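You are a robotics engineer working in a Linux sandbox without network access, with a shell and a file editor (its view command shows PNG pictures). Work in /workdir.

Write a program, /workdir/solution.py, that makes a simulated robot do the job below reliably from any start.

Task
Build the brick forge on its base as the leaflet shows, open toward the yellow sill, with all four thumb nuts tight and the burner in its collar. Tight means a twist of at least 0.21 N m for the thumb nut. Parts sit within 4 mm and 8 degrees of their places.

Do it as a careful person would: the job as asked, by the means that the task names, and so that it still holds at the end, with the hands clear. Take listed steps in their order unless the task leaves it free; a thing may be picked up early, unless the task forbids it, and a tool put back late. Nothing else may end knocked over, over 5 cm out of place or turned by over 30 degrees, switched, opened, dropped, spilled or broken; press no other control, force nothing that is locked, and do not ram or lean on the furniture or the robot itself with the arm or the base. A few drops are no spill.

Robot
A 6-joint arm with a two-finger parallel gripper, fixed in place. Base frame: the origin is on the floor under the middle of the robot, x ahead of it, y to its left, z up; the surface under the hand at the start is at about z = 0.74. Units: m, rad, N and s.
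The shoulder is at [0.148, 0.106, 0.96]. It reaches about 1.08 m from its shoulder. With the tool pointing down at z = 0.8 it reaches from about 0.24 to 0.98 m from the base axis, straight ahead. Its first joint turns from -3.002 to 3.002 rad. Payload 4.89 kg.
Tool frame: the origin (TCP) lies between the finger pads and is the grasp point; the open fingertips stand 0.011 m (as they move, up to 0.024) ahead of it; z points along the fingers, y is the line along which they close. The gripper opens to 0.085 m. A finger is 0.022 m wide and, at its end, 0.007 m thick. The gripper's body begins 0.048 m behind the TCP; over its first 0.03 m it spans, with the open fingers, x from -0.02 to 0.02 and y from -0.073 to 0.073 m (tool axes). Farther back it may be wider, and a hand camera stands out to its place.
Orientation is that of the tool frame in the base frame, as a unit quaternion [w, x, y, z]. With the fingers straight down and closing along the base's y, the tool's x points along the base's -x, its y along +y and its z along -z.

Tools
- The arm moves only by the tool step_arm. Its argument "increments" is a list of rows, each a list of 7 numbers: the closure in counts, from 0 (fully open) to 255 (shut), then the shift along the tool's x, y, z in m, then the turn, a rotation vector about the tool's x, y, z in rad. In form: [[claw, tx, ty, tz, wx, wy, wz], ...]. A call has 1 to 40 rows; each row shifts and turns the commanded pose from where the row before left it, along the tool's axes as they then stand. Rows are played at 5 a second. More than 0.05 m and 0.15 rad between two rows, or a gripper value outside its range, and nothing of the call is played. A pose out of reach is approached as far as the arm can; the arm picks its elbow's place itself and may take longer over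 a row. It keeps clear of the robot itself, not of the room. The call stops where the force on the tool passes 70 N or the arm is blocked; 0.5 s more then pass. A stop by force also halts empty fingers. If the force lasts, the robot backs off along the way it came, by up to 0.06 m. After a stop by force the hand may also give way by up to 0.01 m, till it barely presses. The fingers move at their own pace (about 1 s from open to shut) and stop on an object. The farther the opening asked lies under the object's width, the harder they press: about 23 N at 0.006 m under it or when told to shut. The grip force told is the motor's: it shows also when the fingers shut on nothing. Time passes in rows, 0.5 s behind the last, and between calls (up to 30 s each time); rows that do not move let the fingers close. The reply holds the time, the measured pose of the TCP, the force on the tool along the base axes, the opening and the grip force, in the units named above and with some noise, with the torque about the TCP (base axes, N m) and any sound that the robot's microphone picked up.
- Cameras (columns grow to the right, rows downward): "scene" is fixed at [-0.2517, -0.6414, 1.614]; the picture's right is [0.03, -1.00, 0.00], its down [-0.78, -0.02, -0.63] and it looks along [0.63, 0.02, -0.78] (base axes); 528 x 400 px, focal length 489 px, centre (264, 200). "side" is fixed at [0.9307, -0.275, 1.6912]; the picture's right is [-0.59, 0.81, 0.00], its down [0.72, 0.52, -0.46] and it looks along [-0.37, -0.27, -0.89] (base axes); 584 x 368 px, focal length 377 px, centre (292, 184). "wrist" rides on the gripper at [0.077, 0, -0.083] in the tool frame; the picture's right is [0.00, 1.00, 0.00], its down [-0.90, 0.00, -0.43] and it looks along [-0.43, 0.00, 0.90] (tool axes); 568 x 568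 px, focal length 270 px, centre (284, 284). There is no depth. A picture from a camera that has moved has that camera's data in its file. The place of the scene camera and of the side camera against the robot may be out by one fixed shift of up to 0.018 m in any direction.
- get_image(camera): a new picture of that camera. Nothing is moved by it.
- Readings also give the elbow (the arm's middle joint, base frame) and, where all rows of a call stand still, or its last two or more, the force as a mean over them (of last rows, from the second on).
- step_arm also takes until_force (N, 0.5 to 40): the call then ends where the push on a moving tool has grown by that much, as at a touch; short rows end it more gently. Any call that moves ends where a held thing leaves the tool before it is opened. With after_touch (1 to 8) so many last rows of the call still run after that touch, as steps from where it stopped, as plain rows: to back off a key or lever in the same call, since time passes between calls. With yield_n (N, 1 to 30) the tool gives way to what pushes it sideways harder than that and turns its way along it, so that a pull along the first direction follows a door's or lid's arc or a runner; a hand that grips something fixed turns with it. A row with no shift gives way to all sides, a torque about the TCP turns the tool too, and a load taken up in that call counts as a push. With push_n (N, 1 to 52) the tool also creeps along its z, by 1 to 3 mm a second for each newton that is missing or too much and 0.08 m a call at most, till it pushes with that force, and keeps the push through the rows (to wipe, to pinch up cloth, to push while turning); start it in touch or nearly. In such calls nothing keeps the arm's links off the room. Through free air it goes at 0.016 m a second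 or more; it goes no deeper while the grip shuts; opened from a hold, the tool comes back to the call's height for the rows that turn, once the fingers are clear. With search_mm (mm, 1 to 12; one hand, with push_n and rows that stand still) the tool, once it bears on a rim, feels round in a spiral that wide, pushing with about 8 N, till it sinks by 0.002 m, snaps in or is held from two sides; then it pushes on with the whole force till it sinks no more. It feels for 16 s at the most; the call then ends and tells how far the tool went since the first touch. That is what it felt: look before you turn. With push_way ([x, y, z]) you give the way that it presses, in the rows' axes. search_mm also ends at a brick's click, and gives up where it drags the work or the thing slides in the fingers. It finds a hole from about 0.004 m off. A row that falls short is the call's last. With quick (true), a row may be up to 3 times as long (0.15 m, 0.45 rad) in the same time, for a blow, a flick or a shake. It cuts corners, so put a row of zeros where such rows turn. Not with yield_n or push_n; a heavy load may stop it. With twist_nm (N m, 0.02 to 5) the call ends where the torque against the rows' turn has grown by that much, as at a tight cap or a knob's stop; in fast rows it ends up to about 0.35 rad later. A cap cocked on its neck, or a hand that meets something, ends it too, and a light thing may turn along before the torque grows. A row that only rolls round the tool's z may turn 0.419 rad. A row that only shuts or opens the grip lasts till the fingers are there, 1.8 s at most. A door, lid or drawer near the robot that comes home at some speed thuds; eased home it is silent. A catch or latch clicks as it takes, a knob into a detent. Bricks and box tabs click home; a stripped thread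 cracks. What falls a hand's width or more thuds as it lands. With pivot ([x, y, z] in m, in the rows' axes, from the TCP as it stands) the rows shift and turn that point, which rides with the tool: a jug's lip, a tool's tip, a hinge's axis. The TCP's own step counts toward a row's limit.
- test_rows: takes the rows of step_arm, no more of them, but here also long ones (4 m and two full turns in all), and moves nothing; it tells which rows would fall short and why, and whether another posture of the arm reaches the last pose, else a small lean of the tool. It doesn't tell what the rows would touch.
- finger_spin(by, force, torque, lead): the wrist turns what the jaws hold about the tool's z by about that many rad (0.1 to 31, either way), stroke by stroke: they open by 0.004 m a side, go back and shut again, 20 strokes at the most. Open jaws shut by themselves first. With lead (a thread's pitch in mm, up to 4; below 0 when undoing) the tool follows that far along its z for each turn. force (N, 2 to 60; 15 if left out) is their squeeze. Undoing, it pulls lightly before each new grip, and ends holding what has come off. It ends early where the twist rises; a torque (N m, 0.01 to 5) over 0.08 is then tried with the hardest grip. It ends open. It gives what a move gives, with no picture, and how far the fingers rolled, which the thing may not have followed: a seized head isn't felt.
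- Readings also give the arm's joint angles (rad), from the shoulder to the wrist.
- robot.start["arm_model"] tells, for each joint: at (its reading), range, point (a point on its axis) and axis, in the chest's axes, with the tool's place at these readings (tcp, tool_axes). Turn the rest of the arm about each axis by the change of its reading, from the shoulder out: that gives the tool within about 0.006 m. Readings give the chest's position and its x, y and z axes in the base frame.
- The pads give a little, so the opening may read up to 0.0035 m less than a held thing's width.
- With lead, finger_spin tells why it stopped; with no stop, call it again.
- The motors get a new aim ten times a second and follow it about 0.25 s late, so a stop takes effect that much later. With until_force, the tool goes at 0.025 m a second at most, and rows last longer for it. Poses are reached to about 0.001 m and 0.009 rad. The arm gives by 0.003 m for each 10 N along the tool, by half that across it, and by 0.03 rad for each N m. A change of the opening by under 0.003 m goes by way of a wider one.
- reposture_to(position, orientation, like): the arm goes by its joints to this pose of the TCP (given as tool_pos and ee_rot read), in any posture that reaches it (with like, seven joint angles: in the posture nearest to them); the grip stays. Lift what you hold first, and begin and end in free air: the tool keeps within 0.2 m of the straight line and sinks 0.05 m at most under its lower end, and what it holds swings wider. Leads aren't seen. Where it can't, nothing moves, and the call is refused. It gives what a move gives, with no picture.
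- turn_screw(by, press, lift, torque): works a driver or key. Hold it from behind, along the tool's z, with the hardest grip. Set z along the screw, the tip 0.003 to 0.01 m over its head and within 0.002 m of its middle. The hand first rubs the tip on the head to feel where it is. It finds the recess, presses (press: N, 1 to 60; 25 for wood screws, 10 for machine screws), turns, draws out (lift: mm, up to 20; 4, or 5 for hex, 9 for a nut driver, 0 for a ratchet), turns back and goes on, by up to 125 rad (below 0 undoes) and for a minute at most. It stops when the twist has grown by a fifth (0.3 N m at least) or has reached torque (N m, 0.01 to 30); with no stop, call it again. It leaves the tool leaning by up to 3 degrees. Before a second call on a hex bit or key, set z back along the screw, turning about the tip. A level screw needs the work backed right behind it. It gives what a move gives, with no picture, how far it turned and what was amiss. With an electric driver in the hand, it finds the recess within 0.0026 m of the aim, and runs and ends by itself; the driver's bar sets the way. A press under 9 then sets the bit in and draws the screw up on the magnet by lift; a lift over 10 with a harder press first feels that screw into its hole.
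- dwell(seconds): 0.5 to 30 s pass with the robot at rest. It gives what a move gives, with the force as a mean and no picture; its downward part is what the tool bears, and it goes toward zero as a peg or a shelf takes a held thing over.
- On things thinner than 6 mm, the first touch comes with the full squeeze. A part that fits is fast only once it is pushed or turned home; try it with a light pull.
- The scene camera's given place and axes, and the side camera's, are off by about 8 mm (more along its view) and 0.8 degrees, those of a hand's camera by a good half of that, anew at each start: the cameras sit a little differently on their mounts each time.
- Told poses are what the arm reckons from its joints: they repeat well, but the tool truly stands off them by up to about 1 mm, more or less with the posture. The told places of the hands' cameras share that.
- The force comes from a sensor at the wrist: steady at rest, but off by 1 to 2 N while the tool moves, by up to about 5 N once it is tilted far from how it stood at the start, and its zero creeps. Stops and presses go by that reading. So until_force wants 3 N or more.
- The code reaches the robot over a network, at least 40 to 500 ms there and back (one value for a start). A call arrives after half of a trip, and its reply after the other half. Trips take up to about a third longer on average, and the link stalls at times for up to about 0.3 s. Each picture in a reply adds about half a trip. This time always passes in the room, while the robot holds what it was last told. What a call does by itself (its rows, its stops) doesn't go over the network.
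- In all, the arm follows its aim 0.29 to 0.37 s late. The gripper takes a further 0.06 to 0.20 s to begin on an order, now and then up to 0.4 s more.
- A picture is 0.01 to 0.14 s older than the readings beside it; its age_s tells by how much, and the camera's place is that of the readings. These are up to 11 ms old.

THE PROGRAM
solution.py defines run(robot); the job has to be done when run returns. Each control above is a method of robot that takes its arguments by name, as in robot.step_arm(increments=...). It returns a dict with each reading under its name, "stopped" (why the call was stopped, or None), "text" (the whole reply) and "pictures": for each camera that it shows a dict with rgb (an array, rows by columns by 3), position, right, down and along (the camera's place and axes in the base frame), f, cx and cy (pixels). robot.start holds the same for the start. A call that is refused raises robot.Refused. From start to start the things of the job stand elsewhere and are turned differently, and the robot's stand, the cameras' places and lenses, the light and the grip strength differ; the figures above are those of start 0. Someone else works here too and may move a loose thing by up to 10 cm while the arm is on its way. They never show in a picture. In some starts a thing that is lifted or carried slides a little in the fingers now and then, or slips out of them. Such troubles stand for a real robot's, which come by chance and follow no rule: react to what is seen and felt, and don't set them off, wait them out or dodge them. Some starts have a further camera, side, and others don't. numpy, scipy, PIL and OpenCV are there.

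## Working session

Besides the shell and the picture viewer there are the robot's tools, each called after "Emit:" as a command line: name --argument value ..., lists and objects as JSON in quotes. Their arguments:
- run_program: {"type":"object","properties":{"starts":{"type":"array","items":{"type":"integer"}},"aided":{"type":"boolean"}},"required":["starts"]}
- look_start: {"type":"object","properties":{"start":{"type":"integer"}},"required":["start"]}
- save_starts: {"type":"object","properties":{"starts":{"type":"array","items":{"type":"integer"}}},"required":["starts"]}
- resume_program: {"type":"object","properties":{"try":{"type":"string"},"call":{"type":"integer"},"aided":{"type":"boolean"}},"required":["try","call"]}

Start 0 reads:
time: 0.0
tool_pos: [0.5822, -0.2586, 1.08]
ee_rot: [0.0, 0.0, 1.0, -0.001]
wrist_force: [0.0, 0.0, 0.0]
torque: [0.0, 0.0, 0.0]
width: 0.0852
gripper_force: 0.0
joint angles: [-0.691, 0.187, 0.0, 1.527, 1.714, 1.571, -0.691]
elbow: [0.125, -0.0447, 1.378]
chest position: [-0.0, 0.0001, 0.9598]
chest axes: [[1.0, -0.0002, 0.0], [0.0002, 1.0, 0.0], [0.0, 0.0, 1.0]]
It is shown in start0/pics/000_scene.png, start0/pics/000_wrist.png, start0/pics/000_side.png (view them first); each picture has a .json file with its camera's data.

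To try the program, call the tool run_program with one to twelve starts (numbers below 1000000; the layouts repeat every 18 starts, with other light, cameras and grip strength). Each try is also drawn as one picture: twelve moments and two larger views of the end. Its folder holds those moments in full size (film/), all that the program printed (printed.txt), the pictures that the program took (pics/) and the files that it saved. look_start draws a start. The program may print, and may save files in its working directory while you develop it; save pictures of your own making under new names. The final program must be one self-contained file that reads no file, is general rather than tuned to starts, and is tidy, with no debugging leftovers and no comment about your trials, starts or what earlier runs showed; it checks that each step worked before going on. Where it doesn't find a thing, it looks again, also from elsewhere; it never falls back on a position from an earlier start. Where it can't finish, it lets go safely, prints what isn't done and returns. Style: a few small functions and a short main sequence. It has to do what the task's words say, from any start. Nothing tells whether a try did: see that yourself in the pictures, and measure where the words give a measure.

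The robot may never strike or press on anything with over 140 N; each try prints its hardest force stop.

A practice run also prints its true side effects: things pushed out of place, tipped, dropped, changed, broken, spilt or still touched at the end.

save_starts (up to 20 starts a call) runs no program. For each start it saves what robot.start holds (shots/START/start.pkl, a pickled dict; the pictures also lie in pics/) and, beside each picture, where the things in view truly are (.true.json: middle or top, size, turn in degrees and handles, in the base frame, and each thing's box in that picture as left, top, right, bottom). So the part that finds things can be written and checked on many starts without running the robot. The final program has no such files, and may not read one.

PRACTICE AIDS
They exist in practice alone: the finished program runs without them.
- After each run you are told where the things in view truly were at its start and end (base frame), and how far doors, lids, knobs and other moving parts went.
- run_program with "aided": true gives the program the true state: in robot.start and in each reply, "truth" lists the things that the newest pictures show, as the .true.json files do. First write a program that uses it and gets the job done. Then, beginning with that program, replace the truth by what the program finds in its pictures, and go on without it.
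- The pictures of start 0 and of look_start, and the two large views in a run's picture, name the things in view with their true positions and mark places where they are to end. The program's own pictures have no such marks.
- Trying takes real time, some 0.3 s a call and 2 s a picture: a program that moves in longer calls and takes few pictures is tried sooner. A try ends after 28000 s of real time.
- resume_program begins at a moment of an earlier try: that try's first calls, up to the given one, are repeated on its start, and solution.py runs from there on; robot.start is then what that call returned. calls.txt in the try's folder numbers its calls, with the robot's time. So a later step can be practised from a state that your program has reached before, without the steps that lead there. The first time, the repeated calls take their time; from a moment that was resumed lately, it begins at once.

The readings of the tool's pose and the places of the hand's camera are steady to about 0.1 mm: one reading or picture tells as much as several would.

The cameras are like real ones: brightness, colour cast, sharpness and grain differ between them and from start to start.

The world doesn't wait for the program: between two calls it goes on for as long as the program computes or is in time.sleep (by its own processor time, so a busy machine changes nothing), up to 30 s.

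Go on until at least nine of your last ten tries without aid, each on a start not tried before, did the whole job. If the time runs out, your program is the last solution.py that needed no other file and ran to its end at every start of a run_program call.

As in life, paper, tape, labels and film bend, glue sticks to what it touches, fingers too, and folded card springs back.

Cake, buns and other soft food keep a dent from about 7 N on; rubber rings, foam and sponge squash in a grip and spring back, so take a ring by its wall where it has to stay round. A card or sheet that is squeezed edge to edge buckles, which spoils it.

```bash
cd /workdir; ls -laR . | head -50; cat start0/pics/*.json; nproc; free -g; python3 -V; pip list 2>/dev/null
```

```text
.:
total 16
drwxr-xr-x  4 agent agent 4096 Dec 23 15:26 .
drwxr-xr-x 22 root  root  4096 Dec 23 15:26 ..
drwxr-xr-x  2 agent agent 4096 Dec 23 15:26 pics
drwxr-xr-x  3 agent agent 4096 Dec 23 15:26 start0

./pics:
total 8
drwxr-xr-x 2 agent agent 4096 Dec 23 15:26 .
drwxr-xr-x 4 agent agent 4096 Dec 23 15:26 ..

./start0:
total 12
drwxr-xr-x 3 agent agent 4096 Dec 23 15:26 .
drwxr-xr-x 4 agent agent 4096 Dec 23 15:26 ..
drwxr-xr-x 2 agent agent 4096 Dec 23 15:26 pics

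./start0/pics:
total 1256
drwxr-xr-x 2 agent agent   4096 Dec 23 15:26 .
drwxr-xr-x 3 agent agent   4096 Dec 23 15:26 ..
-rw-r--r-- 1 agent agent    198 Jan  1  1970 000_scene.json
-rw-r--r-- 1 agent agent 352384 Jan  1  1970 000_scene.png
-rw-r--r-- 1 agent agent    196 Jan  1  1970 000_side.json
-rw-r--r-- 1 agent agent 389214 Jan  1  1970 000_side.png
-rw-r--r-- 1 agent agent    191 Jan  1  1970 000_wrist.json
-rw-r--r-- 1 agent agent 515985 Jan  1  1970 000_wrist.png
{"position": [-0.2517, -0.6414, 1.614], "right": [0.032, -0.9995, 0.0], "down": [-0.7755, -0.0248, -0.6309], "along": [0.6305, 0.0202, -0.7759], "f": 489.4, "cx": 264.0, "cy": 200.0, "age_s": 0.096}{"position": [0.9307, -0.275, 1.6912], "right": [-0.5865, 0.81, 0.0], "down": [0.7188, 0.5205, -0.4609], "along": [-0.3733, -0.2703, -0.8874], "f": 377.3, "cx": 292.0, "cy": 184.0, "age_s": 0.071}{"position": [0.5049, -0.2588, 1.1632], "right": [0.0002, 1.0, 0.0], "down": [0.9019, -0.0002, 0.4319], "along": [0.4319, -0.0, -0.9019], "f": 270.5, "cx": 284.0, "cy": 284.0, "age_s": 0.029}2
               total        used        free      shared  buff/cache   available
Mem:               3           0           3           0           0           3
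Swap:              0           0           0
Python 3.13.15
```

View /workdir/start0/pics/000_scene.png

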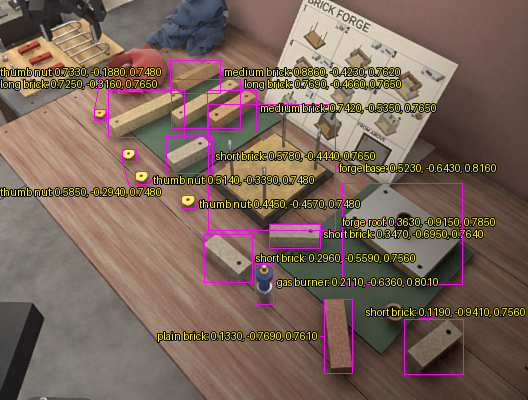

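View /workdir/start0/pics/000_wrist.png

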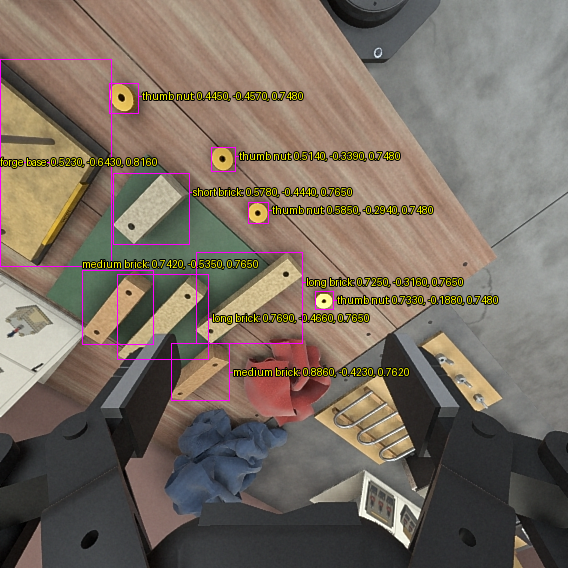

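View /workdir/start0/pics/000_side.png

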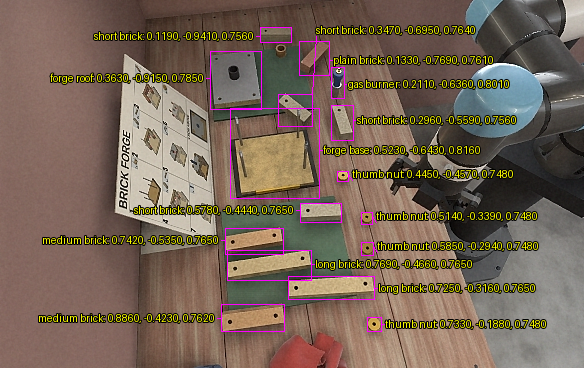

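Emit:
save_starts --starts '[0,1,2,3,4,5,6,7,8,9,10,11,12,13,14,15,16,17]'

```text
shots/0: start.pkl, pics/000_scene.true.json, pics/000_wrist.true.json, pics/000_side.true.json
shots/1: start.pkl, pics/000_scene.true.json, pics/000_wrist.true.json, pics/000_side.true.json
shots/2: start.pkl, pics/000_scene.true.json, pics/000_wrist.true.json, pics/000_side.true.json
shots/3: start.pkl, pics/000_scene.true.json, pics/000_wrist.true.json, pics/000_side.true.json
shots/4: start.pkl, pics/000_scene.true.json, pics/000_wrist.true.json, pics/000_side.true.json
shots/5: start.pkl, pics/000_scene.true.json, pics/000_wrist.true.json, pics/000_side.true.json
shots/6: start.pkl, pics/000_scene.true.json, pics/000_wrist.true.json, pics/000_side.true.json
shots/7: start.pkl, pics/000_scene.true.json, pics/000_wrist.true.json, pics/000_side.true.json
shots/8: start.pkl, pics/000_scene.true.json, pics/000_wrist.true.json, pics/000_side.true.json
shots/9: start.pkl, pics/000_scene.true.json, pics/000_wrist.true.json, pics/000_side.true.json
shots/10: start.pkl, pics/000_scene.true.json, pics/000_wrist.true.json, pics/000_side.true.json
shots/11: start.pkl, pics/000_scene.true.json, pics/000_wrist.true.json, pics/000_side.true.json
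shots/12: start.pkl, pics/000_scene.true.json, pics/000_wrist.true.json, pics/000_side.true.json
shots/13: start.pkl, pics/000_scene.true.json, pics/000_wrist.true.json, pics/000_side.true.json
shots/14: start.pkl, pics/000_scene.true.json, pics/000_wrist.true.json, pics/000_side.true.json
shots/15: start.pkl, pics/000_scene.true.json, pics/000_wrist.true.json, pics/000_side.true.json
shots/16: start.pkl, pics/000_scene.true.json, pics/000_wrist.true.json, pics/000_side.true.json
shots/17: start.pkl, pics/000_scene.true.json, pics/000_wrist.true.json, pics/000_side.true.json
```

```bash
cd /workdir; ls -R shots | head -40; cat shots/0/pics/*scene.true.json; python3 -c "
import pickle
d=pickle.load(open('shots/0/start.pkl','rb'))
for k,v in d.items():
    if k!='pictures': print(k,':',v)
"; python3 -c "import numpy,scipy,cv2,PIL;print(numpy.__version__,scipy.__version__,cv2.__version__,PIL.__version__)"; python3 -c "import matplotlib"; which gcc g++ cc
```

```text
shots:
0
1
10
11
12
13
14
15
16
17
2
3
4
5
6
7
8
9

shots/0:
pics
start.pkl

shots/0/pics:
000_scene.json
000_scene.png
000_scene.true.json
000_side.json
000_side.png
000_side.true.json
000_wrist.json
000_wrist.png
000_wrist.true.json

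shots/1:
pics
start.pkl

shots/1/pics:
{"time_s": 0.0, "things": [{"name": "forge base", "centre": [0.523, -0.643, 0.816], "size": [0.23, 0.19, 0.152], "yaw": 136.0, "tilt": 0, "foot_top_z": [0.74, 0.892], "box": [208, 104, 335, 230]}, {"name": "long brick", "centre": [0.769, -0.466, 0.765], "size": [0.2, 0.036, 0.032], "yaw": -45.0, "tilt": 0, "foot_top_z": [0.749, 0.781], "box": [171, 79, 240, 128]}, {"name": "short brick", "centre": [0.119, -0.941, 0.756], "size": [0.103, 0.036, 0.032], "yaw": 127.0, "tilt": 0, "foot_top_z": [0.74, 0.772], "box": [404, 319, 463, 374]}, {"name": "short brick", "centre": [0.347, -0.695, 0.764], "size": [0.103, 0.036, 0.032], "yaw": 86.0, "tilt": 9, "foot_top_z": [0.74, 0.787], "box": [269, 224, 320, 248]}, {"name": "medium brick", "centre": [0.886, -0.423, 0.762], "size": [0.14, 0.036, 0.032], "yaw": -46.0, "tilt": 22, "foot_top_z": [0.74, 0.783], "box": [170, 60, 220, 93]}, {"name": "medium brick", "centre": [0.742, -0.535, 0.765], "size": [0.14, 0.036, 0.032], "yaw": -44.0, "tilt": 0, "foot_top_z": [0.749, 0.781], "box": [207, 90, 256, 131]}, {"name": "plain brick", "centre": [0.133, -0.769, 0.761], "size": [0.125, 0.036, 0.032], "yaw": 3.0, "tilt": 6, "foot_top_z": [0.74, 0.783], "box": [324, 299, 352, 373]}, {"name": "long brick", "centre": [0.725, -0.316, 0.765], "size": [0.2, 0.036, 0.032], "yaw": -50.0, "tilt": 0, "foot_top_z": [0.749, 0.781], "box": [108, 90, 184, 137]}, {"name": "short brick", "centre": [0.296, -0.559, 0.756], "size": [0.103, 0.036, 0.032], "yaw": 48.0, "tilt": 0, "foot_top_z": [0.74, 0.772], "box": [204, 234, 252, 282]}, {"name": "short brick", "centre": [0.578, -0.444, 0.765], "size": [0.103, 0.036, 0.032], "yaw": 129.0, "tilt": 0, "foot_top_z": [0.749, 0.781], "box": [166, 136, 212, 173]}, {"name": "forge roof",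 "centre": [0.363, -0.915, 0.785], "size": [0.2, 0.14, 0.052], "yaw": -135.0, "tilt": 0, "foot_top_z": [0.759, 0.811], "box": [342, 183, 462, 284]}, {"name": "gas burner", "centre": [0.211, -0.636, 0.801], "size": [0.032, 0.032, 0.123], "yaw": 51.0, "tilt": 0, "foot_top_z": [0.74, 0.863], "box": [255, 264, 273, 304]}, {"name": "thumb nut", "centre": [0.445, -0.457, 0.748], "size": [0.03, 0.03, 0.016], "yaw": -46.0, "tilt": 0, "foot_top_z": [0.74, 0.756], "box": [181, 195, 195, 208]}, {"name": "thumb nut", "centre": [0.733, -0.188, 0.748], "size": [0.03, 0.03, 0.016], "yaw": -23.0, "tilt": 0, "foot_top_z": [0.74, 0.756], "box": [94, 109, 106, 120]}, {"name": "thumb nut", "centre": [0.585, -0.294, 0.748], "size": [0.03, 0.03, 0.016], "yaw": 7.0, "tilt": 0, "foot_top_z": [0.74, 0.756], "box": [122, 149, 136, 161]}, {"name": "thumb nut", "centre": [0.514, -0.339, 0.748], "size": [0.03, 0.03, 0.016], "yaw": -165.0, "tilt": 0, "foot_top_z": [0.74, 0.756], "box": [135, 171, 149, 184]}]}stopped : None
text : time: 0.0
tool_pos: [0.5822, -0.2586, 1.08]
ee_rot: [0.0, 0.0, 1.0, -0.001]
wrist_force: [0.0, 0.0, 0.0]
torque: [0.0, 0.0, 0.0]
width: 0.0852
gripper_force: 0.0
joint angles: [-0.691, 0.187, 0.0, 1.527, 1.714, 1.571, -0.691]
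elbow: [0.125, -0.0447, 1.378]
chest position: [-0.0, 0.0001, 0.9598]
chest axes: [[1.0, -0.0002, 0.0], [0.0002, 1.0, 0.0], [0.0, 0.0, 1.0]]
time : 0.0
tool_pos : [0.5822, -0.2586, 1.08]
ee_rot : [0.0, 0.0, 1.0, -0.001]
wrist_force : [0.0, 0.0, 0.0]
torque : [0.0, 0.0, 0.0]
width : 0.0852
gripper_force : 0.0
joint angles : [-0.691, 0.187, 0.0, 1.527, 1.714, 1.571, -0.691]
elbow : [0.125, -0.0447, 1.378]
chest position : [-0.0, 0.0001, 0.9598]
chest axes : [[1.0, -0.0002, 0.0], [0.0002, 1.0, 0.0], [0.0, 0.0, 1.0]]
arm_model : {'at': [-0.69132, 0.18692, 0.0, 1.52629, 1.71426, 1.57149, -0.69167], 'range': [[-2.96706, 2.96706], [-1.65806, 1.95477], [0.0, 0.0], [0.03491, 2.86234], [-1.15192, 4.76475], [-2.96706, 2.96706], [-3.05433, 3.05433]], 'point': [[0.06, 0.0, 0.0], [0.148, 0.1063, 0.0], [0.148, 0.1063, 0.0], [0.1253, -0.045, 0.4176], [0.4243, -0.2924, 0.3619], [0.5052, -0.1945, 0.3619], [0.5823, -0.2584, 0.262]], 'axis': [[0.0, 0.0, 1.0], [0.6376, 0.7704, 0.0], [0.0, 0.0, 0.0], [0.6376, 0.7704, 0.0], [-0.6376, -0.7704, 0.0], [-0.7704, 0.6376, -0.001], [0.0003, -0.0012, -1.0]], 'slides': [False, False, False, False, False, False, False], 'tcp': [0.5823, -0.2586, 0.12], 'tool_axes': [[-1.0, -0.0003, -0.0003], [-0.0003, 1.0, -0.0012], [0.0003, -0.0012, -1.0]]}
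2.3.5 1.16.1 4.12.0 12.3.0Traceback (most recent call last):
  File "<string>", line 1, in <module>
    import matplotlib
ModuleNotFoundError: No module named 'matplotlib'
which: no gcc in (/usr/local/sbin:/usr/local/bin:/usr/sbin:/usr/bin:/sbin:/bin)
which: no g++ in (/usr/local/sbin:/usr/local/bin:/usr/sbin:/usr/bin:/sbin:/bin)
which: no cc in (/usr/local/sbin:/usr/local/bin:/usr/sbin:/usr/bin:/sbin:/bin)
```

```bash
cd /workdir; mkdir -p tools v; cat > tools/mont.py <<'E'
import sys
from PIL import Image, ImageDraw
def mont(files,out,cols,scale=1.0,labels=None):
    ims=[Image.open(f).convert('RGB') if isinstance(f,str) else Image.fromarray(f) for f in files]
    ims=[i.resize((int(i.width*scale),int(i.height*scale)),Image.LANCZOS) for i in ims]
    w=max(i.width for i in ims);h=max(i.height for i in ims)
    rows=(len(ims)+cols-1)//cols
    M=Image.new('RGB',(w*cols,h*rows))
    for k,i in enumerate(ims):
        M.paste(i,((k%cols)*w,(k//cols)*h))
        ImageDraw.Draw(M).text(((k%cols)*w+3,(k//cols)*h+3),labels[k] if labels else (files[k][-40:] if isinstance(files[k],str) else str(k)),fill=(255,255,0))
    M.save(out)
if __name__=='__main__':
    mont(sys.argv[4:],sys.argv[1],int(sys.argv[2]),float(sys.argv[3]))
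E
python3 tools/mont.py v/a.png 3 1 $(for i in 0 1 2 3 4 5 6 7 8; do echo shots/$i/pics/000_scene.png; done)
python3 tools/mont.py v/b.png 3 1 $(for i in 9 10 11 12 13 14 15 16 17; do echo shots/$i/pics/000_scene.png; done)
```

```text
(no output)
```

View /workdir/v/a.png

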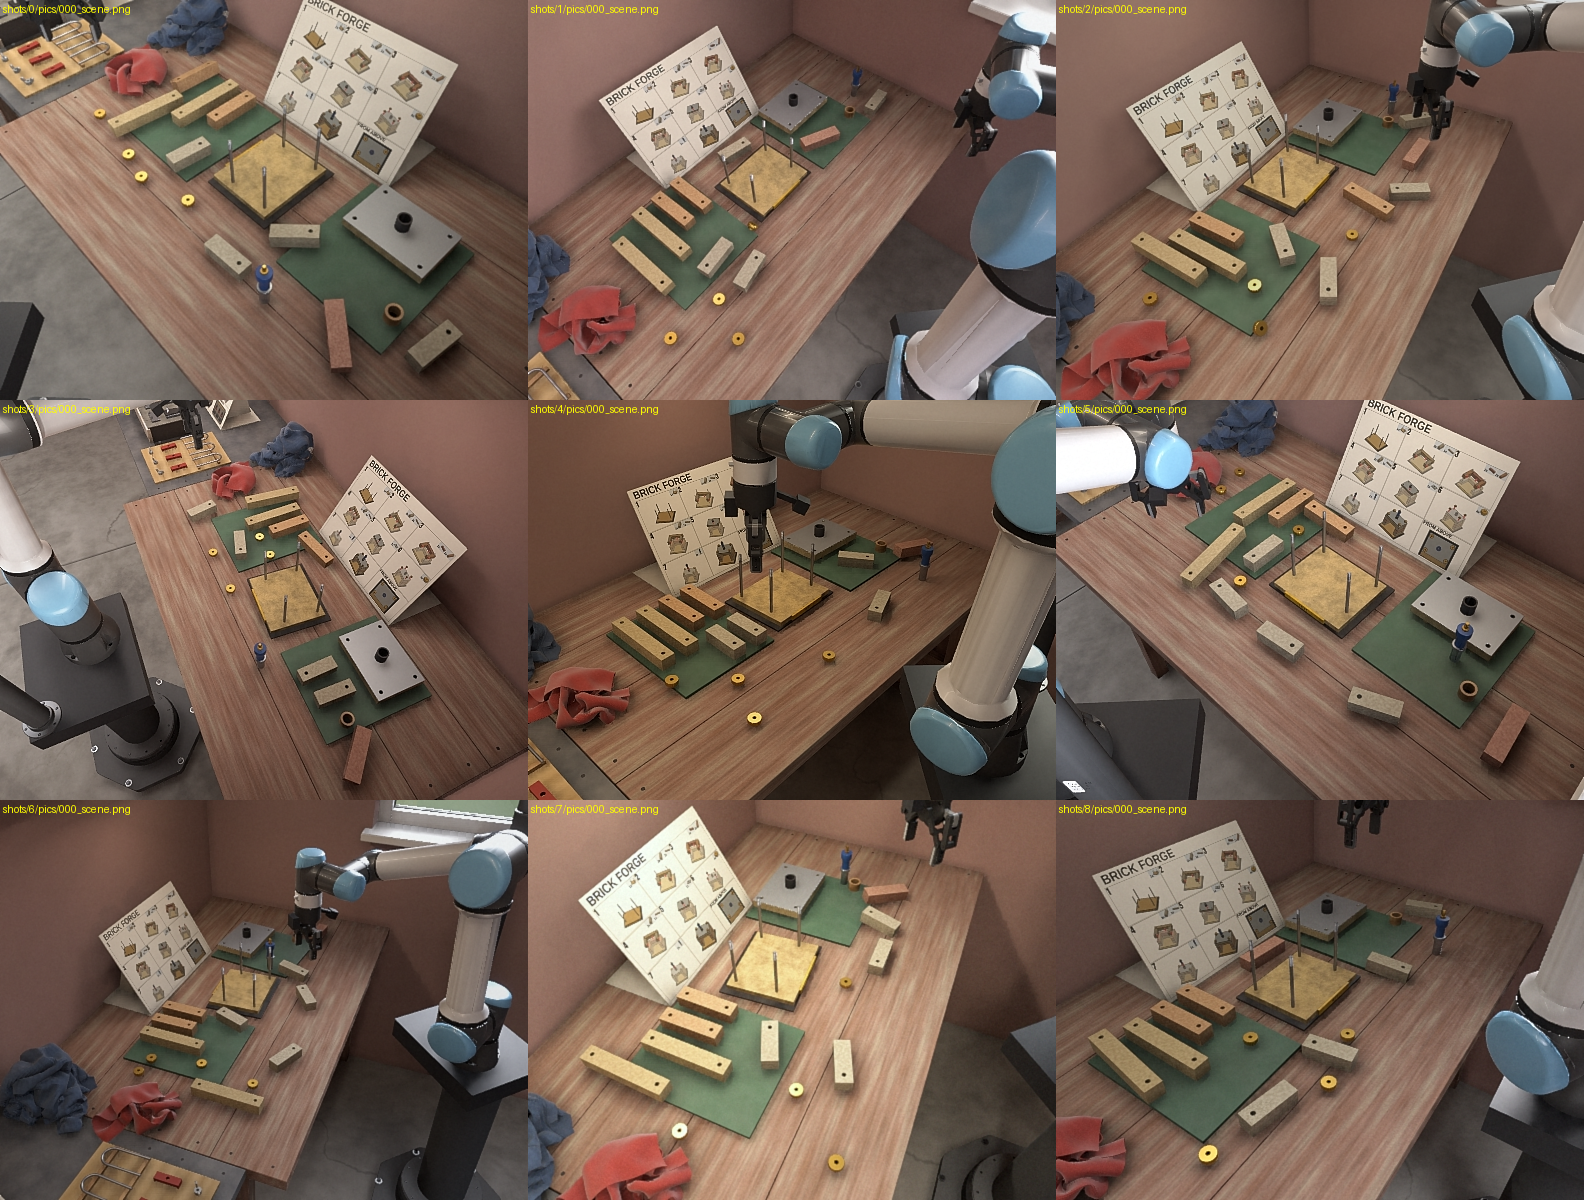

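View /workdir/v/b.png

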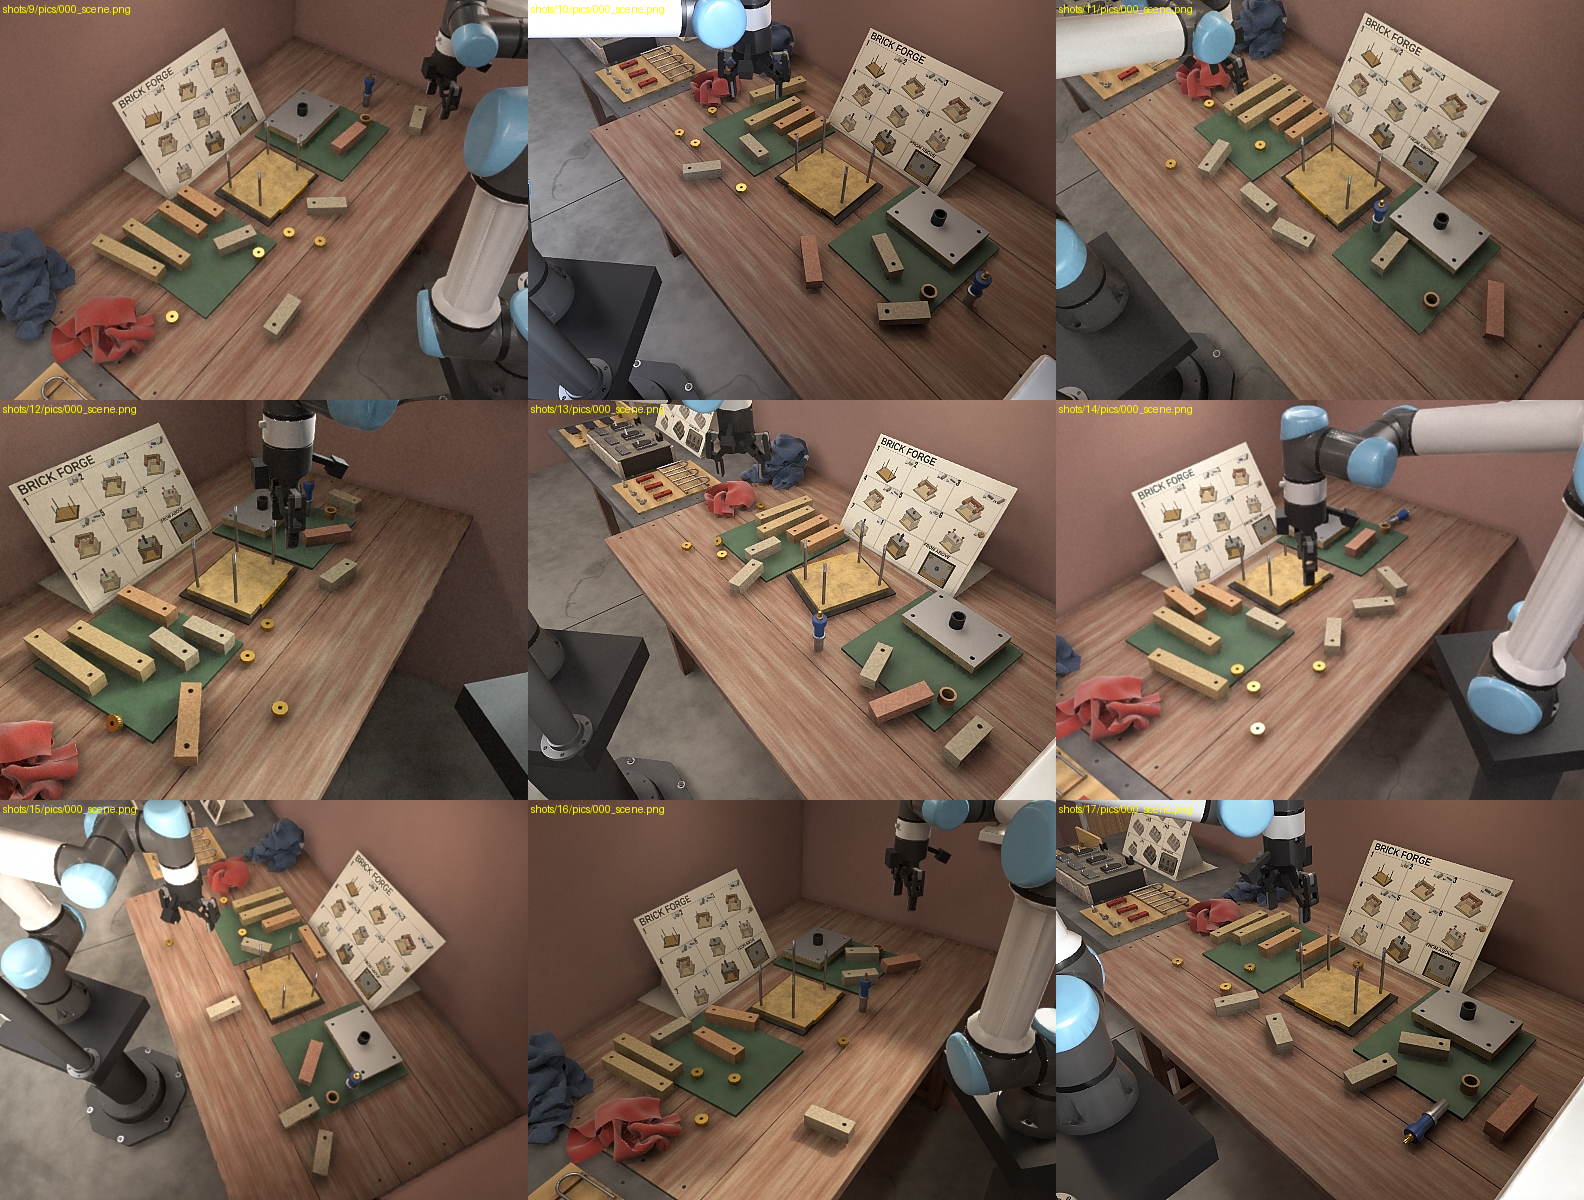

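```bash
cd /workdir; cat > tools/truth.py <<'E'
import json,glob,pickle,numpy as np
def truth(s):
    out=[]
    for f in sorted(glob.glob(f'/workdir/shots/{s}/pics/*.true.json')):
        for t in json.load(open(f))['things']:
            if not any(o['name']==t['name'] and np.linalg.norm(np.subtract(o['centre'],t['centre']))<.003 for o in out): out.append(t)
    return out
E
python3 - <<'E'
import sys; sys.path.insert(0,'tools')
from truth import *
for s in range(18):
    T=truth(s); d=pickle.load(open(f'shots/{s}/start.pkl','rb'))
    b=[t for t in T if t['name']=='forge base'][0]
    print('==',s,'tool',d['tool_pos'],'base',b['centre'],b['yaw'],b['foot_top_z'],len(T),list(d['pictures']), 'chest',d['chest position'], 'f',d['pictures']['wrist']['f'],d['pictures']['wrist']['rgb'].shape)
    a=np.radians(b['yaw']);R=np.array([[np.cos(a),np.sin(a)],[-np.sin(a),np.cos(a)]])
    print('   ','; '.join(f"{t['name'].split()[0]} {np.round(R@(np.array(t['centre'][:2])-b['centre'][:2]),2)} r{np.hypot(*t['centre'][:2]):.2f} t{t['tilt']} z{t['foot_top_z'][1]-b['foot_top_z'][0]:.3f}" for t in sorted(T,key=lambda t:t['name']) if t is not b))
E
```

```text
== 0 tool [0.5822, -0.2586, 1.08] base [0.523, -0.643, 0.816] 136.0 [0.74, 0.892] 16 ['scene', 'wrist', 'side'] chest [-0.0, 0.0001, 0.9598] f 270.5 (568, 568, 3)
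    forge [-0.07  0.31] r0.98 t0 z0.071; gas [0.23 0.21] r0.67 t0 z0.123; long [-0.05 -0.3 ] r0.90 t0 z0.041; long [ 0.08 -0.38] r0.79 t0 z0.041; medium [-0.11 -0.41] r0.98 t22 z0.043; medium [-0.08 -0.23] r0.91 t0 z0.041; plain [0.19 0.36] r0.78 t6 z0.043; short [0.08 0.5 ] r0.95 t0 z0.032; short [0.09 0.16] r0.78 t9 z0.047; short [0.22 0.1 ] r0.63 t0 z0.032; short [ 0.1  -0.18] r0.73 t0 z0.041; thumb [ 0.19 -0.08] r0.64 t0 z0.016; thumb [ 0.17 -0.47] r0.76 t0 z0.016; thumb [ 0.2  -0.29] r0.65 t0 z0.016; thumb [ 0.22 -0.21] r0.62 t0 z0.016
== 1 tool [-0.0437, -0.5584, 1.001] base [0.447, -0.667, 0.816] -135.0 [0.74, 0.892] 16 ['scene', 'wrist', 'side'] chest [-0.0001, 0.0001, 0.96] f 270.5 (568, 568, 3)
    forge [0.28 0.12] r1.01 t0 z0.071; gas [0.49 0.  ] r1.02 t0 z0.123; long [-0.32  0.08] r0.89 t0 z0.041; long [-0.41  0.05] r0.88 t0 z0.041; medium [-0.18  0.12] r0.90 t0 z0.041; medium [-0.25  0.12] r0.91 t0 z0.041; plain [ 0.23 -0.04] r0.84 t0 z0.041; short [0.02 0.14] r0.94 t0 z0.032; short [ 0.49 -0.09] r0.95 t0 z0.032; short [-0.24 -0.17] r0.62 t0 z0.032; short [-0.28 -0.08] r0.72 t0 z0.041; thumb [-0.35 -0.16] r0.65 t0 z0.016; thumb [-0.14 -0.09] r0.70 t50 z0.035; thumb [-0.49 -0.14] r0.73 t0 z0.016; thumb [-0.39 -0.27] r0.57 t0 z0.016
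== 2 tool [0.1743, -0.5295, 0.9924] base [0.463, -0.698, 0.816] -136.0 [0.74, 0.892] 16 ['scene', 'wrist', 'side'] chest [0.0001, 0.0001, 0.9599] f 270.5 (568, 568, 3)
    forge [0.27 0.04] r0.96 t0 z0.071; gas [ 0.47 -0.09] r0.96 t0 z0.123; long [-0.33 -0.  ] r0.84 t0 z0.041; long [-0.38  0.06] r0.91 t0 z0.041; medium [ 0.03 -0.23] r0.62 t0 z0.032; medium [-0.26  0.03] r0.86 t0 z0.041; plain [ 0.28 -0.26] r0.71 t0 z0.032; short [ 0.44 -0.19] r0.86 t7 z0.044; short [ 0.12 -0.31] r0.58 t0 z0.032; short [-0.21 -0.13] r0.70 t0 z0.041; short [-0.24 -0.27] r0.56 t0 z0.032; thumb [-0.48  0.02] r0.91 t0 z0.016; thumb [-0.34 -0.15] r0.70 t0 z0.025; thumb [-0.41 -0.21] r0.66 t52 z0.034; thumb [-0.09 -0.25] r0.58 t0 z0.016
== 3 tool [0.5064, 0.3335, 1.0905] base [0.62, -0.065, 0.816] -95.0 [0.74, 0.892] 16 ['scene', 'wrist', 'side'] chest [-0.0001, 0.0, 0.9599] f 270.5 (568, 568, 3)
    forge [0.28 0.16] r0.83 t0 z0.071; gas [ 0.18 -0.15] r0.51 t0 z0.123; long [-0.34  0.07] r0.77 t0 z0.041; long [-0.43  0.11] r0.84 t0 z0.041; medium [-0.15  0.15] r0.79 t5 z0.045; medium [-0.27  0.11] r0.78 t0 z0.041; plain [ 0.48 -0.01] r0.79 t5 z0.042; short [ 0.26 -0.01] r0.66 t0 z0.041; short [0.33 0.  ] r0.71 t0 z0.041; short [-0.25 -0.07] r0.60 t0 z0.041; short [-0.46 -0.15] r0.65 t0 z0.032; thumb [-0.26 -0.  ] r0.67 t0 z0.025; thumb [-0.09 -0.15] r0.48 t0 z0.016; thumb [-0.17  0.01] r0.65 t0 z0.025; thumb [-0.26 -0.17] r0.52 t0 z0.016
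== 4 tool [0.4722, -0.2271, 1.0715] base [0.42, -0.555, 0.816] -132.0 [0.74, 0.892] 16 ['scene', 'wrist', 'side'] chest [-0.0001, 0.0, 0.9601] f 270.5 (568, 568, 3)
    forge [0.3 0.1] r0.89 t0 z0.071; gas [ 0.34 -0.24] r0.65 t0 z0.123; long [-0.3  0.1] r0.80 t0 z0.041; long [-0.37  0.1 ] r0.82 t0 z0.041; medium [-0.17  0.12] r0.81 t0 z0.041; medium [-0.23  0.13] r0.82 t0 z0.041; plain [ 0.45 -0.15] r0.79 t6 z0.044; short [ 0.13 -0.23] r0.52 t0 z0.032; short [ 0.27 -0.06] r0.74 t0 z0.041; short [-0.18 -0.04] r0.64 t0 z0.041; short [-0.24 -0.04] r0.65 t0 z0.041; thumb [-0.37 -0.25] r0.49 t0 z0.016; thumb [-0.41 -0.05] r0.70 t0 z0.025; thumb [-0.11 -0.25] r0.44 t0 z0.016; thumb [-0.31 -0.14] r0.57 t0 z0.016
== 5 tool [0.4763, -0.1719, 0.9885] base [0.472, -0.484, 0.816] -136.0 [0.74, 0.892] 16 ['scene', 'wrist', 'side'] chest [-0.0001, 0.0001, 0.9602] f 270.5 (568, 568, 3)
    forge [0.28 0.13] r0.85 t0 z0.071; gas [0.32 0.03] r0.77 t0 z0.132; long [-0.32  0.09] r0.83 t0 z0.041; long [-0.27 -0.13] r0.61 t4 z0.047; medium [-0.15  0.15] r0.84 t7 z0.049; medium [-0.26  0.12] r0.84 t0 z0.041; plain [ 0.49 -0.05] r0.79 t0 z0.032; short [ 0.03 -0.19] r0.48 t0 z0.032; short [ 0.27 -0.17] r0.57 t0 z0.032; short [-0.19 -0.04] r0.66 t0 z0.041; short [-0.14 -0.19] r0.50 t0 z0.032; thumb [-0.19  0.08] r0.78 t0 z0.025; thumb [-0.49  0.14] r0.96 t0 z0.016; thumb [-0.17 -0.14] r0.56 t0 z0.016; thumb [-0.47  0.05] r0.87 t0 z0.016
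== 6 tool [0.3821, -0.4034, 0.9961] base [0.505, -0.588, 0.816] 48.0 [0.74, 0.892] 16 ['scene', 'wrist', 'side'] chest [-0.0001, 0.0, 0.9599] f 270.5 (568, 568, 3)
    forge [-0.3 -0.1] r0.96 t0 z0.071; gas [-0.17  0.04] r0.78 t0 z0.132; long [ 0.32 -0.12] r0.91 t0 z0.041; long [0.47 0.12] r0.75 t0 z0.032; medium [ 0.18 -0.14] r0.91 t0 z0.041; medium [ 0.25 -0.14] r0.92 t0 z0.041; plain [-0.44  0.15] r0.82 t5 z0.043; short [-0.16  0.13] r0.69 t8 z0.046; short [-0.03  0.21] r0.58 t0 z0.032; short [0.27 0.22] r0.57 t0 z0.032; short [0.17 0.02] r0.76 t0 z0.041; thumb [ 0.4  -0.14] r0.96 t0 z0.025; thumb [0.38 0.  ] r0.81 t0 z0.025; thumb [0.4  0.17] r0.67 t0 z0.016; thumb [ 0.45 -0.16] r0.99 t0 z0.016
== 7 tool [0.275, -0.4955, 1.0933] base [0.547, -0.619, 0.816] -130.0 [0.74, 0.892] 16 ['scene', 'wrist', 'side'] chest [0.0002, 0.0002, 0.96] f 270.5 (568, 568, 3)
    forge [0.3  0.05] r0.97 t0 z0.071; gas [ 0.4  -0.08] r0.90 t0 z0.132; long [-0.31  0.08] r0.91 t0 z0.041; long [-0.39  0.17] r1.02 t0 z0.041; medium [-0.17  0.09] r0.91 t0 z0.041; medium [-0.24  0.1 ] r0.92 t0 z0.041; plain [ 0.37 -0.21] r0.78 t6 z0.045; short [ 0.25 -0.22] r0.70 t5 z0.042; short [ 0.12 -0.25] r0.62 t0 z0.032; short [-0.22 -0.24] r0.59 t0 z0.032; short [-0.23 -0.08] r0.74 t0 z0.041; thumb [-0.31 -0.17] r0.68 t0 z0.016; thumb [-0.42 -0.28] r0.61 t0 z0.016; thumb [-0.46  0.01] r0.90 t0 z0.016; thumb [ 0.01 -0.19] r0.64 t0 z0.016
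== 8 tool [0.5511, -0.1014, 1.0872] base [0.638, -0.005, 0.816] -90.0 [0.74, 0.892] 16 ['scene', 'wrist', 'side'] chest [0.0001, 0.0001, 0.9598] f 270.5 (568, 568, 3)
    forge [0.28 0.12] r0.81 t0 z0.071; gas [ 0.32 -0.2 ] r0.55 t0 z0.123; long [-0.32  0.08] r0.79 t0 z0.041; long [-0.39  0.11] r0.84 t0 z0.041; medium [-0.18  0.12] r0.77 t0 z0.041; medium [-0.25  0.12] r0.79 t0 z0.041; plain [0.05 0.15] r0.79 t0 z0.032; short [ 0.5  -0.08] r0.75 t0 z0.032; short [ 0.17 -0.14] r0.53 t7 z0.044; short [-0.31 -0.16] r0.56 t0 z0.032; short [-0.15 -0.18] r0.48 t0 z0.032; thumb [-0.08 -0.18] r0.47 t0 z0.016; thumb [-0.2  -0.03] r0.64 t0 z0.025; thumb [-0.43 -0.14] r0.66 t0 z0.016; thumb [-0.21 -0.22] r0.47 t0 z0.016
== 9 tool [0.0751, -0.5512, 1.0409] base [0.473, -0.611, 0.816] -135.0 [0.74, 0.892] 16 ['scene', 'wrist', 'side'] chest [0.0, 0.0, 0.9601] f 270.5 (568, 568, 3)
    forge [0.27 0.08] r0.92 t0 z0.071; gas [ 0.46 -0.04] r0.92 t0 z0.123; long [-0.34  0.09] r0.89 t0 z0.041; long [-0.41  0.11] r0.93 t0 z0.041; medium [-0.18  0.09] r0.86 t0 z0.041; medium [-0.24  0.09] r0.87 t0 z0.041; plain [ 0.28 -0.09] r0.77 t0 z0.041; short [ 0.03 -0.18] r0.60 t0 z0.032; short [ 0.48 -0.21] r0.81 t0 z0.032; short [-0.21 -0.06] r0.71 t0 z0.041; short [-0.3  -0.28] r0.53 t0 z0.032; thumb [-0.08 -0.23] r0.54 t0 z0.016; thumb [-0.46 -0.08] r0.77 t0 z0.016; thumb [-0.2  -0.13] r0.64 t0 z0.025; thumb [-0.1  -0.15] r0.62 t0 z0.016
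== 10 tool [0.4465, -0.4061, 1.0607] base [0.503, -0.579, 0.816] -130.0 [0.74, 0.892] 16 ['scene', 'wrist', 'side'] chest [0.0001, -0.0, 0.96] f 270.5 (568, 568, 3)
    forge [0.29 0.06] r0.92 t0 z0.071; gas [ 0.45 -0.05] r0.91 t0 z0.123; long [-0.31  0.09] r0.86 t0 z0.041; long [-0.4   0.19] r0.98 t0 z0.041; medium [-0.17  0.1 ] r0.86 t0 z0.041; medium [-0.24  0.11] r0.88 t0 z0.041; plain [ 0.15 -0.22] r0.60 t0 z0.032; short [ 0.37 -0.18] r0.76 t9 z0.048; short [ 0.26 -0.09] r0.77 t0 z0.041; short [-0.23 -0.07] r0.70 t0 z0.041; short [-0.27 -0.22] r0.55 t0 z0.032; thumb [-0.45 -0.17] r0.67 t0 z0.016; thumb [-0.38 -0.17] r0.65 t0 z0.016; thumb [-0.14 -0.19] r0.57 t0 z0.016; thumb [-0.47 -0.03] r0.81 t0 z0.016
== 11 tool [0.5552, 0.1305, 1.0178] base [0.677, -0.114, 0.816] -91.0 [0.74, 0.892] 16 ['scene', 'wrist', 'side'] chest [-0.0001, 0.0001, 0.9602] f 270.5 (568, 568, 3)
    forge [0.27 0.08] r0.85 t0 z0.071; gas [ 0.17 -0.02] r0.71 t0 z0.132; long [-0.33  0.04] r0.75 t0 z0.041; long [-0.4   0.04] r0.78 t0 z0.041; medium [-0.19  0.07] r0.76 t0 z0.041; medium [-0.26  0.07] r0.77 t0 z0.041; plain [0.49 0.01] r0.91 t0 z0.032; short [ 0.24 -0.06] r0.71 t0 z0.041; short [ 0.05 -0.19] r0.51 t0 z0.032; short [-0.09 -0.19] r0.49 t0 z0.032; short [-0.27 -0.19] r0.52 t6 z0.044; thumb [-0.23 -0.07] r0.62 t0 z0.025; thumb [-0.35 -0.29] r0.46 t0 z0.016; thumb [-0.47 -0.08] r0.71 t0 z0.016; thumb [-0.48  0.06] r0.83 t0 z0.016
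== 12 tool [0.4306, -0.4421, 1.0125] base [0.478, -0.643, 0.816] -133.0 [0.74, 0.892] 16 ['scene', 'wrist', 'side'] chest [0.0, -0.0, 0.96] f 270.5 (568, 568, 3)
    forge [0.28 0.1 ] r0.98 t0 z0.071; gas [ 0.35 -0.  ] r0.93 t0 z0.132; long [-0.33  0.09] r0.90 t0 z0.041; long [-0.39  0.15] r0.97 t0 z0.041; medium [-0.19  0.12] r0.91 t0 z0.041; medium [-0.38 -0.14] r0.69 t6 z0.043; plain [ 0.26 -0.1 ] r0.80 t0 z0.041; short [ 0.48 -0.06] r0.95 t0 z0.032; short [ 0.13 -0.19] r0.65 t0 z0.032; short [-0.2  -0.05] r0.74 t0 z0.041; short [-0.26 -0.01] r0.78 t0 z0.041; thumb [-0.2  -0.14] r0.65 t0 z0.016; thumb [-0.1  -0.13] r0.66 t0 z0.016; thumb [-0.44 -0.03] r0.82 t51 z0.033; thumb [-0.27 -0.26] r0.55 t0 z0.016
== 13 tool [0.4738, -0.3985, 1.046] base [0.444, -0.643, 0.816] 122.0 [0.74, 0.892] 16 ['scene', 'wrist', 'side'] chest [-0.0003, 0.0, 0.96] f 270.5 (568, 568, 3)
    forge [-0.15  0.27] r0.96 t0 z0.071; gas [0.15 0.17] r0.64 t0 z0.123; long [ 0.02 -0.31] r0.84 t0 z0.041; long [-0.01 -0.37] r0.89 t0 z0.041; medium [-0.04 -0.18] r0.85 t0 z0.041; medium [-0.03 -0.25] r0.86 t0 z0.041; plain [0.07 0.38] r0.79 t7 z0.047; short [0.07 0.28] r0.75 t0 z0.041; short [0.01 0.5 ] r0.90 t0 z0.032; short [ 0.22 -0.13] r0.59 t6 z0.043; short [ 0.13 -0.21] r0.69 t0 z0.041; thumb [ 0.33 -0.35] r0.59 t0 z0.016; thumb [ 0.24 -0.26] r0.61 t0 z0.016; thumb [ 0.23 -0.32] r0.66 t41 z0.032; thumb [ 0.04 -0.46] r0.89 t0 z0.016
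== 14 tool [0.462, -0.1855, 1.0393] base [0.485, -0.557, 0.816] -139.0 [0.74, 0.892] 16 ['scene', 'wrist', 'side'] chest [0.0001, 0.0002, 0.96] f 270.5 (568, 568, 3)
    forge [0.28 0.09] r0.87 t0 z0.071; gas [ 0.49 -0.05] r0.85 t89 z0.035; long [-0.32  0.01] r0.82 t0 z0.041; long [-0.41 -0.1 ] r0.75 t0 z0.041; medium [-0.18  0.05] r0.81 t0 z0.041; medium [-0.25  0.1 ] r0.87 t0 z0.041; plain [ 0.28 -0.06] r0.73 t0 z0.041; short [ 0.19 -0.24] r0.53 t0 z0.032; short [ 0.06 -0.27] r0.47 t0 z0.032; short [-0.17 -0.11] r0.65 t0 z0.041; short [-0.1  -0.26] r0.49 t0 z0.032; thumb [-0.41 -0.33] r0.58 t0 z0.016; thumb [-0.34 -0.24] r0.60 t0 z0.016; thumb [-0.19 -0.3 ] r0.48 t0 z0.016; thumb [-0.33 -0.18] r0.65 t0 z0.025
== 15 tool [0.2799, -0.3783, 1.0621] base [0.377, -0.596, 0.816] -135.0 [0.74, 0.892] 16 ['scene', 'wrist', 'side'] chest [-0.0001, -0.0001, 0.96] f 270.5 (568, 568, 3)
    forge [0.29 0.12] r0.92 t0 z0.071; gas [0.38 0.01] r0.88 t0 z0.132; long [-0.32  0.09] r0.79 t0 z0.041; long [-0.39  0.09] r0.81 t0 z0.041; medium [-0.11  0.17] r0.85 t5 z0.044; medium [-0.25  0.12] r0.81 t0 z0.041; plain [ 0.28 -0.05] r0.77 t0 z0.041; short [ 0.5  -0.14] r0.85 t0 z0.032; short [ 0.39 -0.14] r0.77 t7 z0.044; short [-0.18 -0.02] r0.67 t0 z0.041; short [ 0.   -0.21] r0.50 t0 z0.032; thumb [-0.45 -0.03] r0.72 t0 z0.016; thumb [-0.49 -0.12] r0.66 t0 z0.016; thumb [-0.34 -0.29] r0.44 t0 z0.016; thumb [-0.26 -0.04] r0.66 t0 z0.025
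== 16 tool [0.2112, -0.449, 1.0846] base [0.451, -0.542, 0.816] -134.0 [0.74, 0.892] 16 ['scene', 'wrist', 'side'] chest [-0.0, 0.0001, 0.96] f 270.5 (568, 568, 3)
    forge [0.28 0.1 ] r0.87 t0 z0.071; gas [ 0.08 -0.17] r0.56 t0 z0.123; long [-0.41  0.16] r0.92 t0 z0.041; long [-0.46  0.14] r0.93 t0 z0.032; medium [-0.17  0.09] r0.80 t0 z0.041; medium [-0.28  0.05] r0.78 t0 z0.041; plain [ 0.34 -0.16] r0.68 t7 z0.043; short [ 0.32 -0.04] r0.77 t0 z0.041; short [ 0.19 -0.1 ] r0.66 t0 z0.041; short [-0.31  0.18] r0.91 t0 z0.041; short [-0.35 -0.31] r0.48 t0 z0.032; thumb [-0.38  0.03] r0.79 t0 z0.025; thumb [-0.48 -0.07] r0.75 t0 z0.016; thumb [-0.35 -0.06] r0.70 t0 z0.025; thumb [-0.08 -0.2 ] r0.51 t0 z0.016
== 17 tool [0.4948, -0.0484, 1.0311] base [0.639, -0.056, 0.816] -85.0 [0.74, 0.892] 16 ['scene', 'wrist', 'side'] chest [-0.0001, 0.0, 0.96] f 270.5 (568, 568, 3)
    forge [0.29 0.09] r0.83 t0 z0.071; gas [ 0.36 -0.21] r0.63 t92 z0.042; long [-0.45  0.09] r0.79 t0 z0.032; long [-0.38  0.12] r0.80 t0 z0.041; medium [-0.17  0.13] r0.76 t0 z0.041; medium [-0.28  0.09] r0.74 t0 z0.041; plain [ 0.47 -0.09] r0.80 t0 z0.032; short [ 0.26 -0.04] r0.70 t0 z0.041; short [ 0.22 -0.17] r0.56 t6 z0.042; short [-0.01 -0.2 ] r0.44 t0 z0.032; short [-0.17 -0.18] r0.45 t0 z0.032; thumb [-0.44 -0.16] r0.58 t0 z0.016; thumb [-0.25 -0.06] r0.59 t0 z0.025; thumb [-0.24 -0.15] r0.50 t0 z0.016; thumb [-0.05  0.15] r0.78 t0 z0.016
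```

```bash
cd /workdir; cat > tools/lib0.py <<'E'
import numpy as np, pickle, time
from scipy.spatial.transform import Rotation as Rot
from PIL import Image
def quatR(q): return Rot.from_quat([q[1],q[2],q[3],q[0]]).as_matrix()
def down(yaw,tilt=0.0):
    R=Rot.from_euler('z',yaw).as_matrix()@np.diag([-1.,1,-1])
    return R@Rot.from_euler('y',tilt).as_matrix()
class Arm:
    def __init__(s,robot):
        s.r=robot; s.last=robot.start; s.p=np.array(s.last['tool_pos']); s.R=quatR(s.last['ee_rot']); s.claw=0; s.n=0
    def rows(s,p,R,dl=0.045,da=0.14):
        rv=Rot.from_matrix(s.R.T@R).as_rotvec()
        n=int(max(1,np.ceil(np.linalg.norm(p-s.p)/dl),np.ceil(np.linalg.norm(rv)/da)))
        out=[];Rc=s.R
        for i in range(n):
            out.append([s.claw,*(Rc.T@(p-s.p)/n),*(rv/n)])
            Rc=Rc@Rot.from_rotvec(rv/n).as_matrix()
        return [[float(x) for x in r] for r in out]
    def go(s,p,R=None,dl=0.045,da=0.14,**kw):
        p=np.array(p,float); R=s.R if R is None else R
        rows=s.rows(p,R,dl,da)
        for i in range(0,len(rows),40):
            s.last=s.r.step_arm(increments=rows[i:i+40],**kw)
            if s.last['stopped']: break
        if s.last['stopped']:
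            s.p=np.array(s.last['tool_pos']); s.R=quatR(s.last['ee_rot'])
        else: s.p,s.R=p,R
        print('go',np.round(p,4),'err',np.round(np.array(s.last['tool_pos'])-p,4),s.last['stopped'],s.last['wrist_force'],list(s.last['pictures']),'t',s.last['time'])
        return s.last
    def grip(s,claw,n=1):
        s.claw=claw; s.last=s.r.step_arm(increments=[[claw,0,0,0,0,0,0]]*n); print('grip',claw,s.last['width'],s.last['gripper_force']); return s.last
    def pic(s,name,cam='wrist'):
        r=s.r.get_image(camera=cam); pickle.dump(r,open(name+'.pkl','wb')); Image.fromarray(r['pictures'][cam]['rgb']).save(name+'.png'); return r
E
cat tools/lib0.py > solution.py; cat >> solution.py <<'E'
def run(robot):
    print([m for m in dir(robot) if not m.startswith('_')])
    a=Arm(robot)
    r=a.go([0.6,0,1.1],down(0)); print(r['text']); print(r.keys())
    r=a.pic('top'); print(r['text'])
    a.go([0.72,0.0,1.03],down(0,0.5)); a.pic('leaf0')
    for i,(y,z) in enumerate([(0.09,1.0),(-0.09,1.0),(0.09,0.94),(-0.09,0.94)]):
        a.go([0.78-(1.0-z)*0.5,y,z],down(0,0.5)); a.pic('leaf%d'%(i+1))
    a.go([0.7,0,1.05],down(0))
    a.go([0.64,0,0.96],down(0)); a.pic('base0')
    a.go([0.64,0,1.05],down(0))
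    a.go([0.72,-0.28,0.95],down(0)); a.pic('roof0')
    a.go([0.5,-0.28,0.95],down(0)); a.pic('burner0')
    a.go([0.5,0.2,0.95],down(0)); a.pic('nut0')
    a.go([0.72,0.3,0.9],down(0)); a.pic('bricks0')
E
```

```text
(no output)
```

Emit:
look_start --start 8

```text
time: 0.0
tool_pos: [0.5511, -0.1014, 1.0872]
ee_rot: [0.0, 0.0, 1.0, 0.0]
wrist_force: [0.0, 0.0, 0.0]
torque: [0.0, 0.0, 0.0]
width: 0.0853
gripper_force: 0.0
joint angles: [-0.475, -0.01, 0.0, 1.724, 1.714, 1.571, -0.475]
elbow: [0.0592, 0.0081, 1.3852]
chest position: [0.0001, 0.0001, 0.9598]
chest axes: [[1.0, 0.0004, 0.0], [-0.0004, 1.0, 0.0], [0.0, 0.0, 1.0]]
pictures: runs/002_start8/pics/000_scene.png, runs/002_start8/pics/000_wrist.png, runs/002_start8/pics/000_side.png
```

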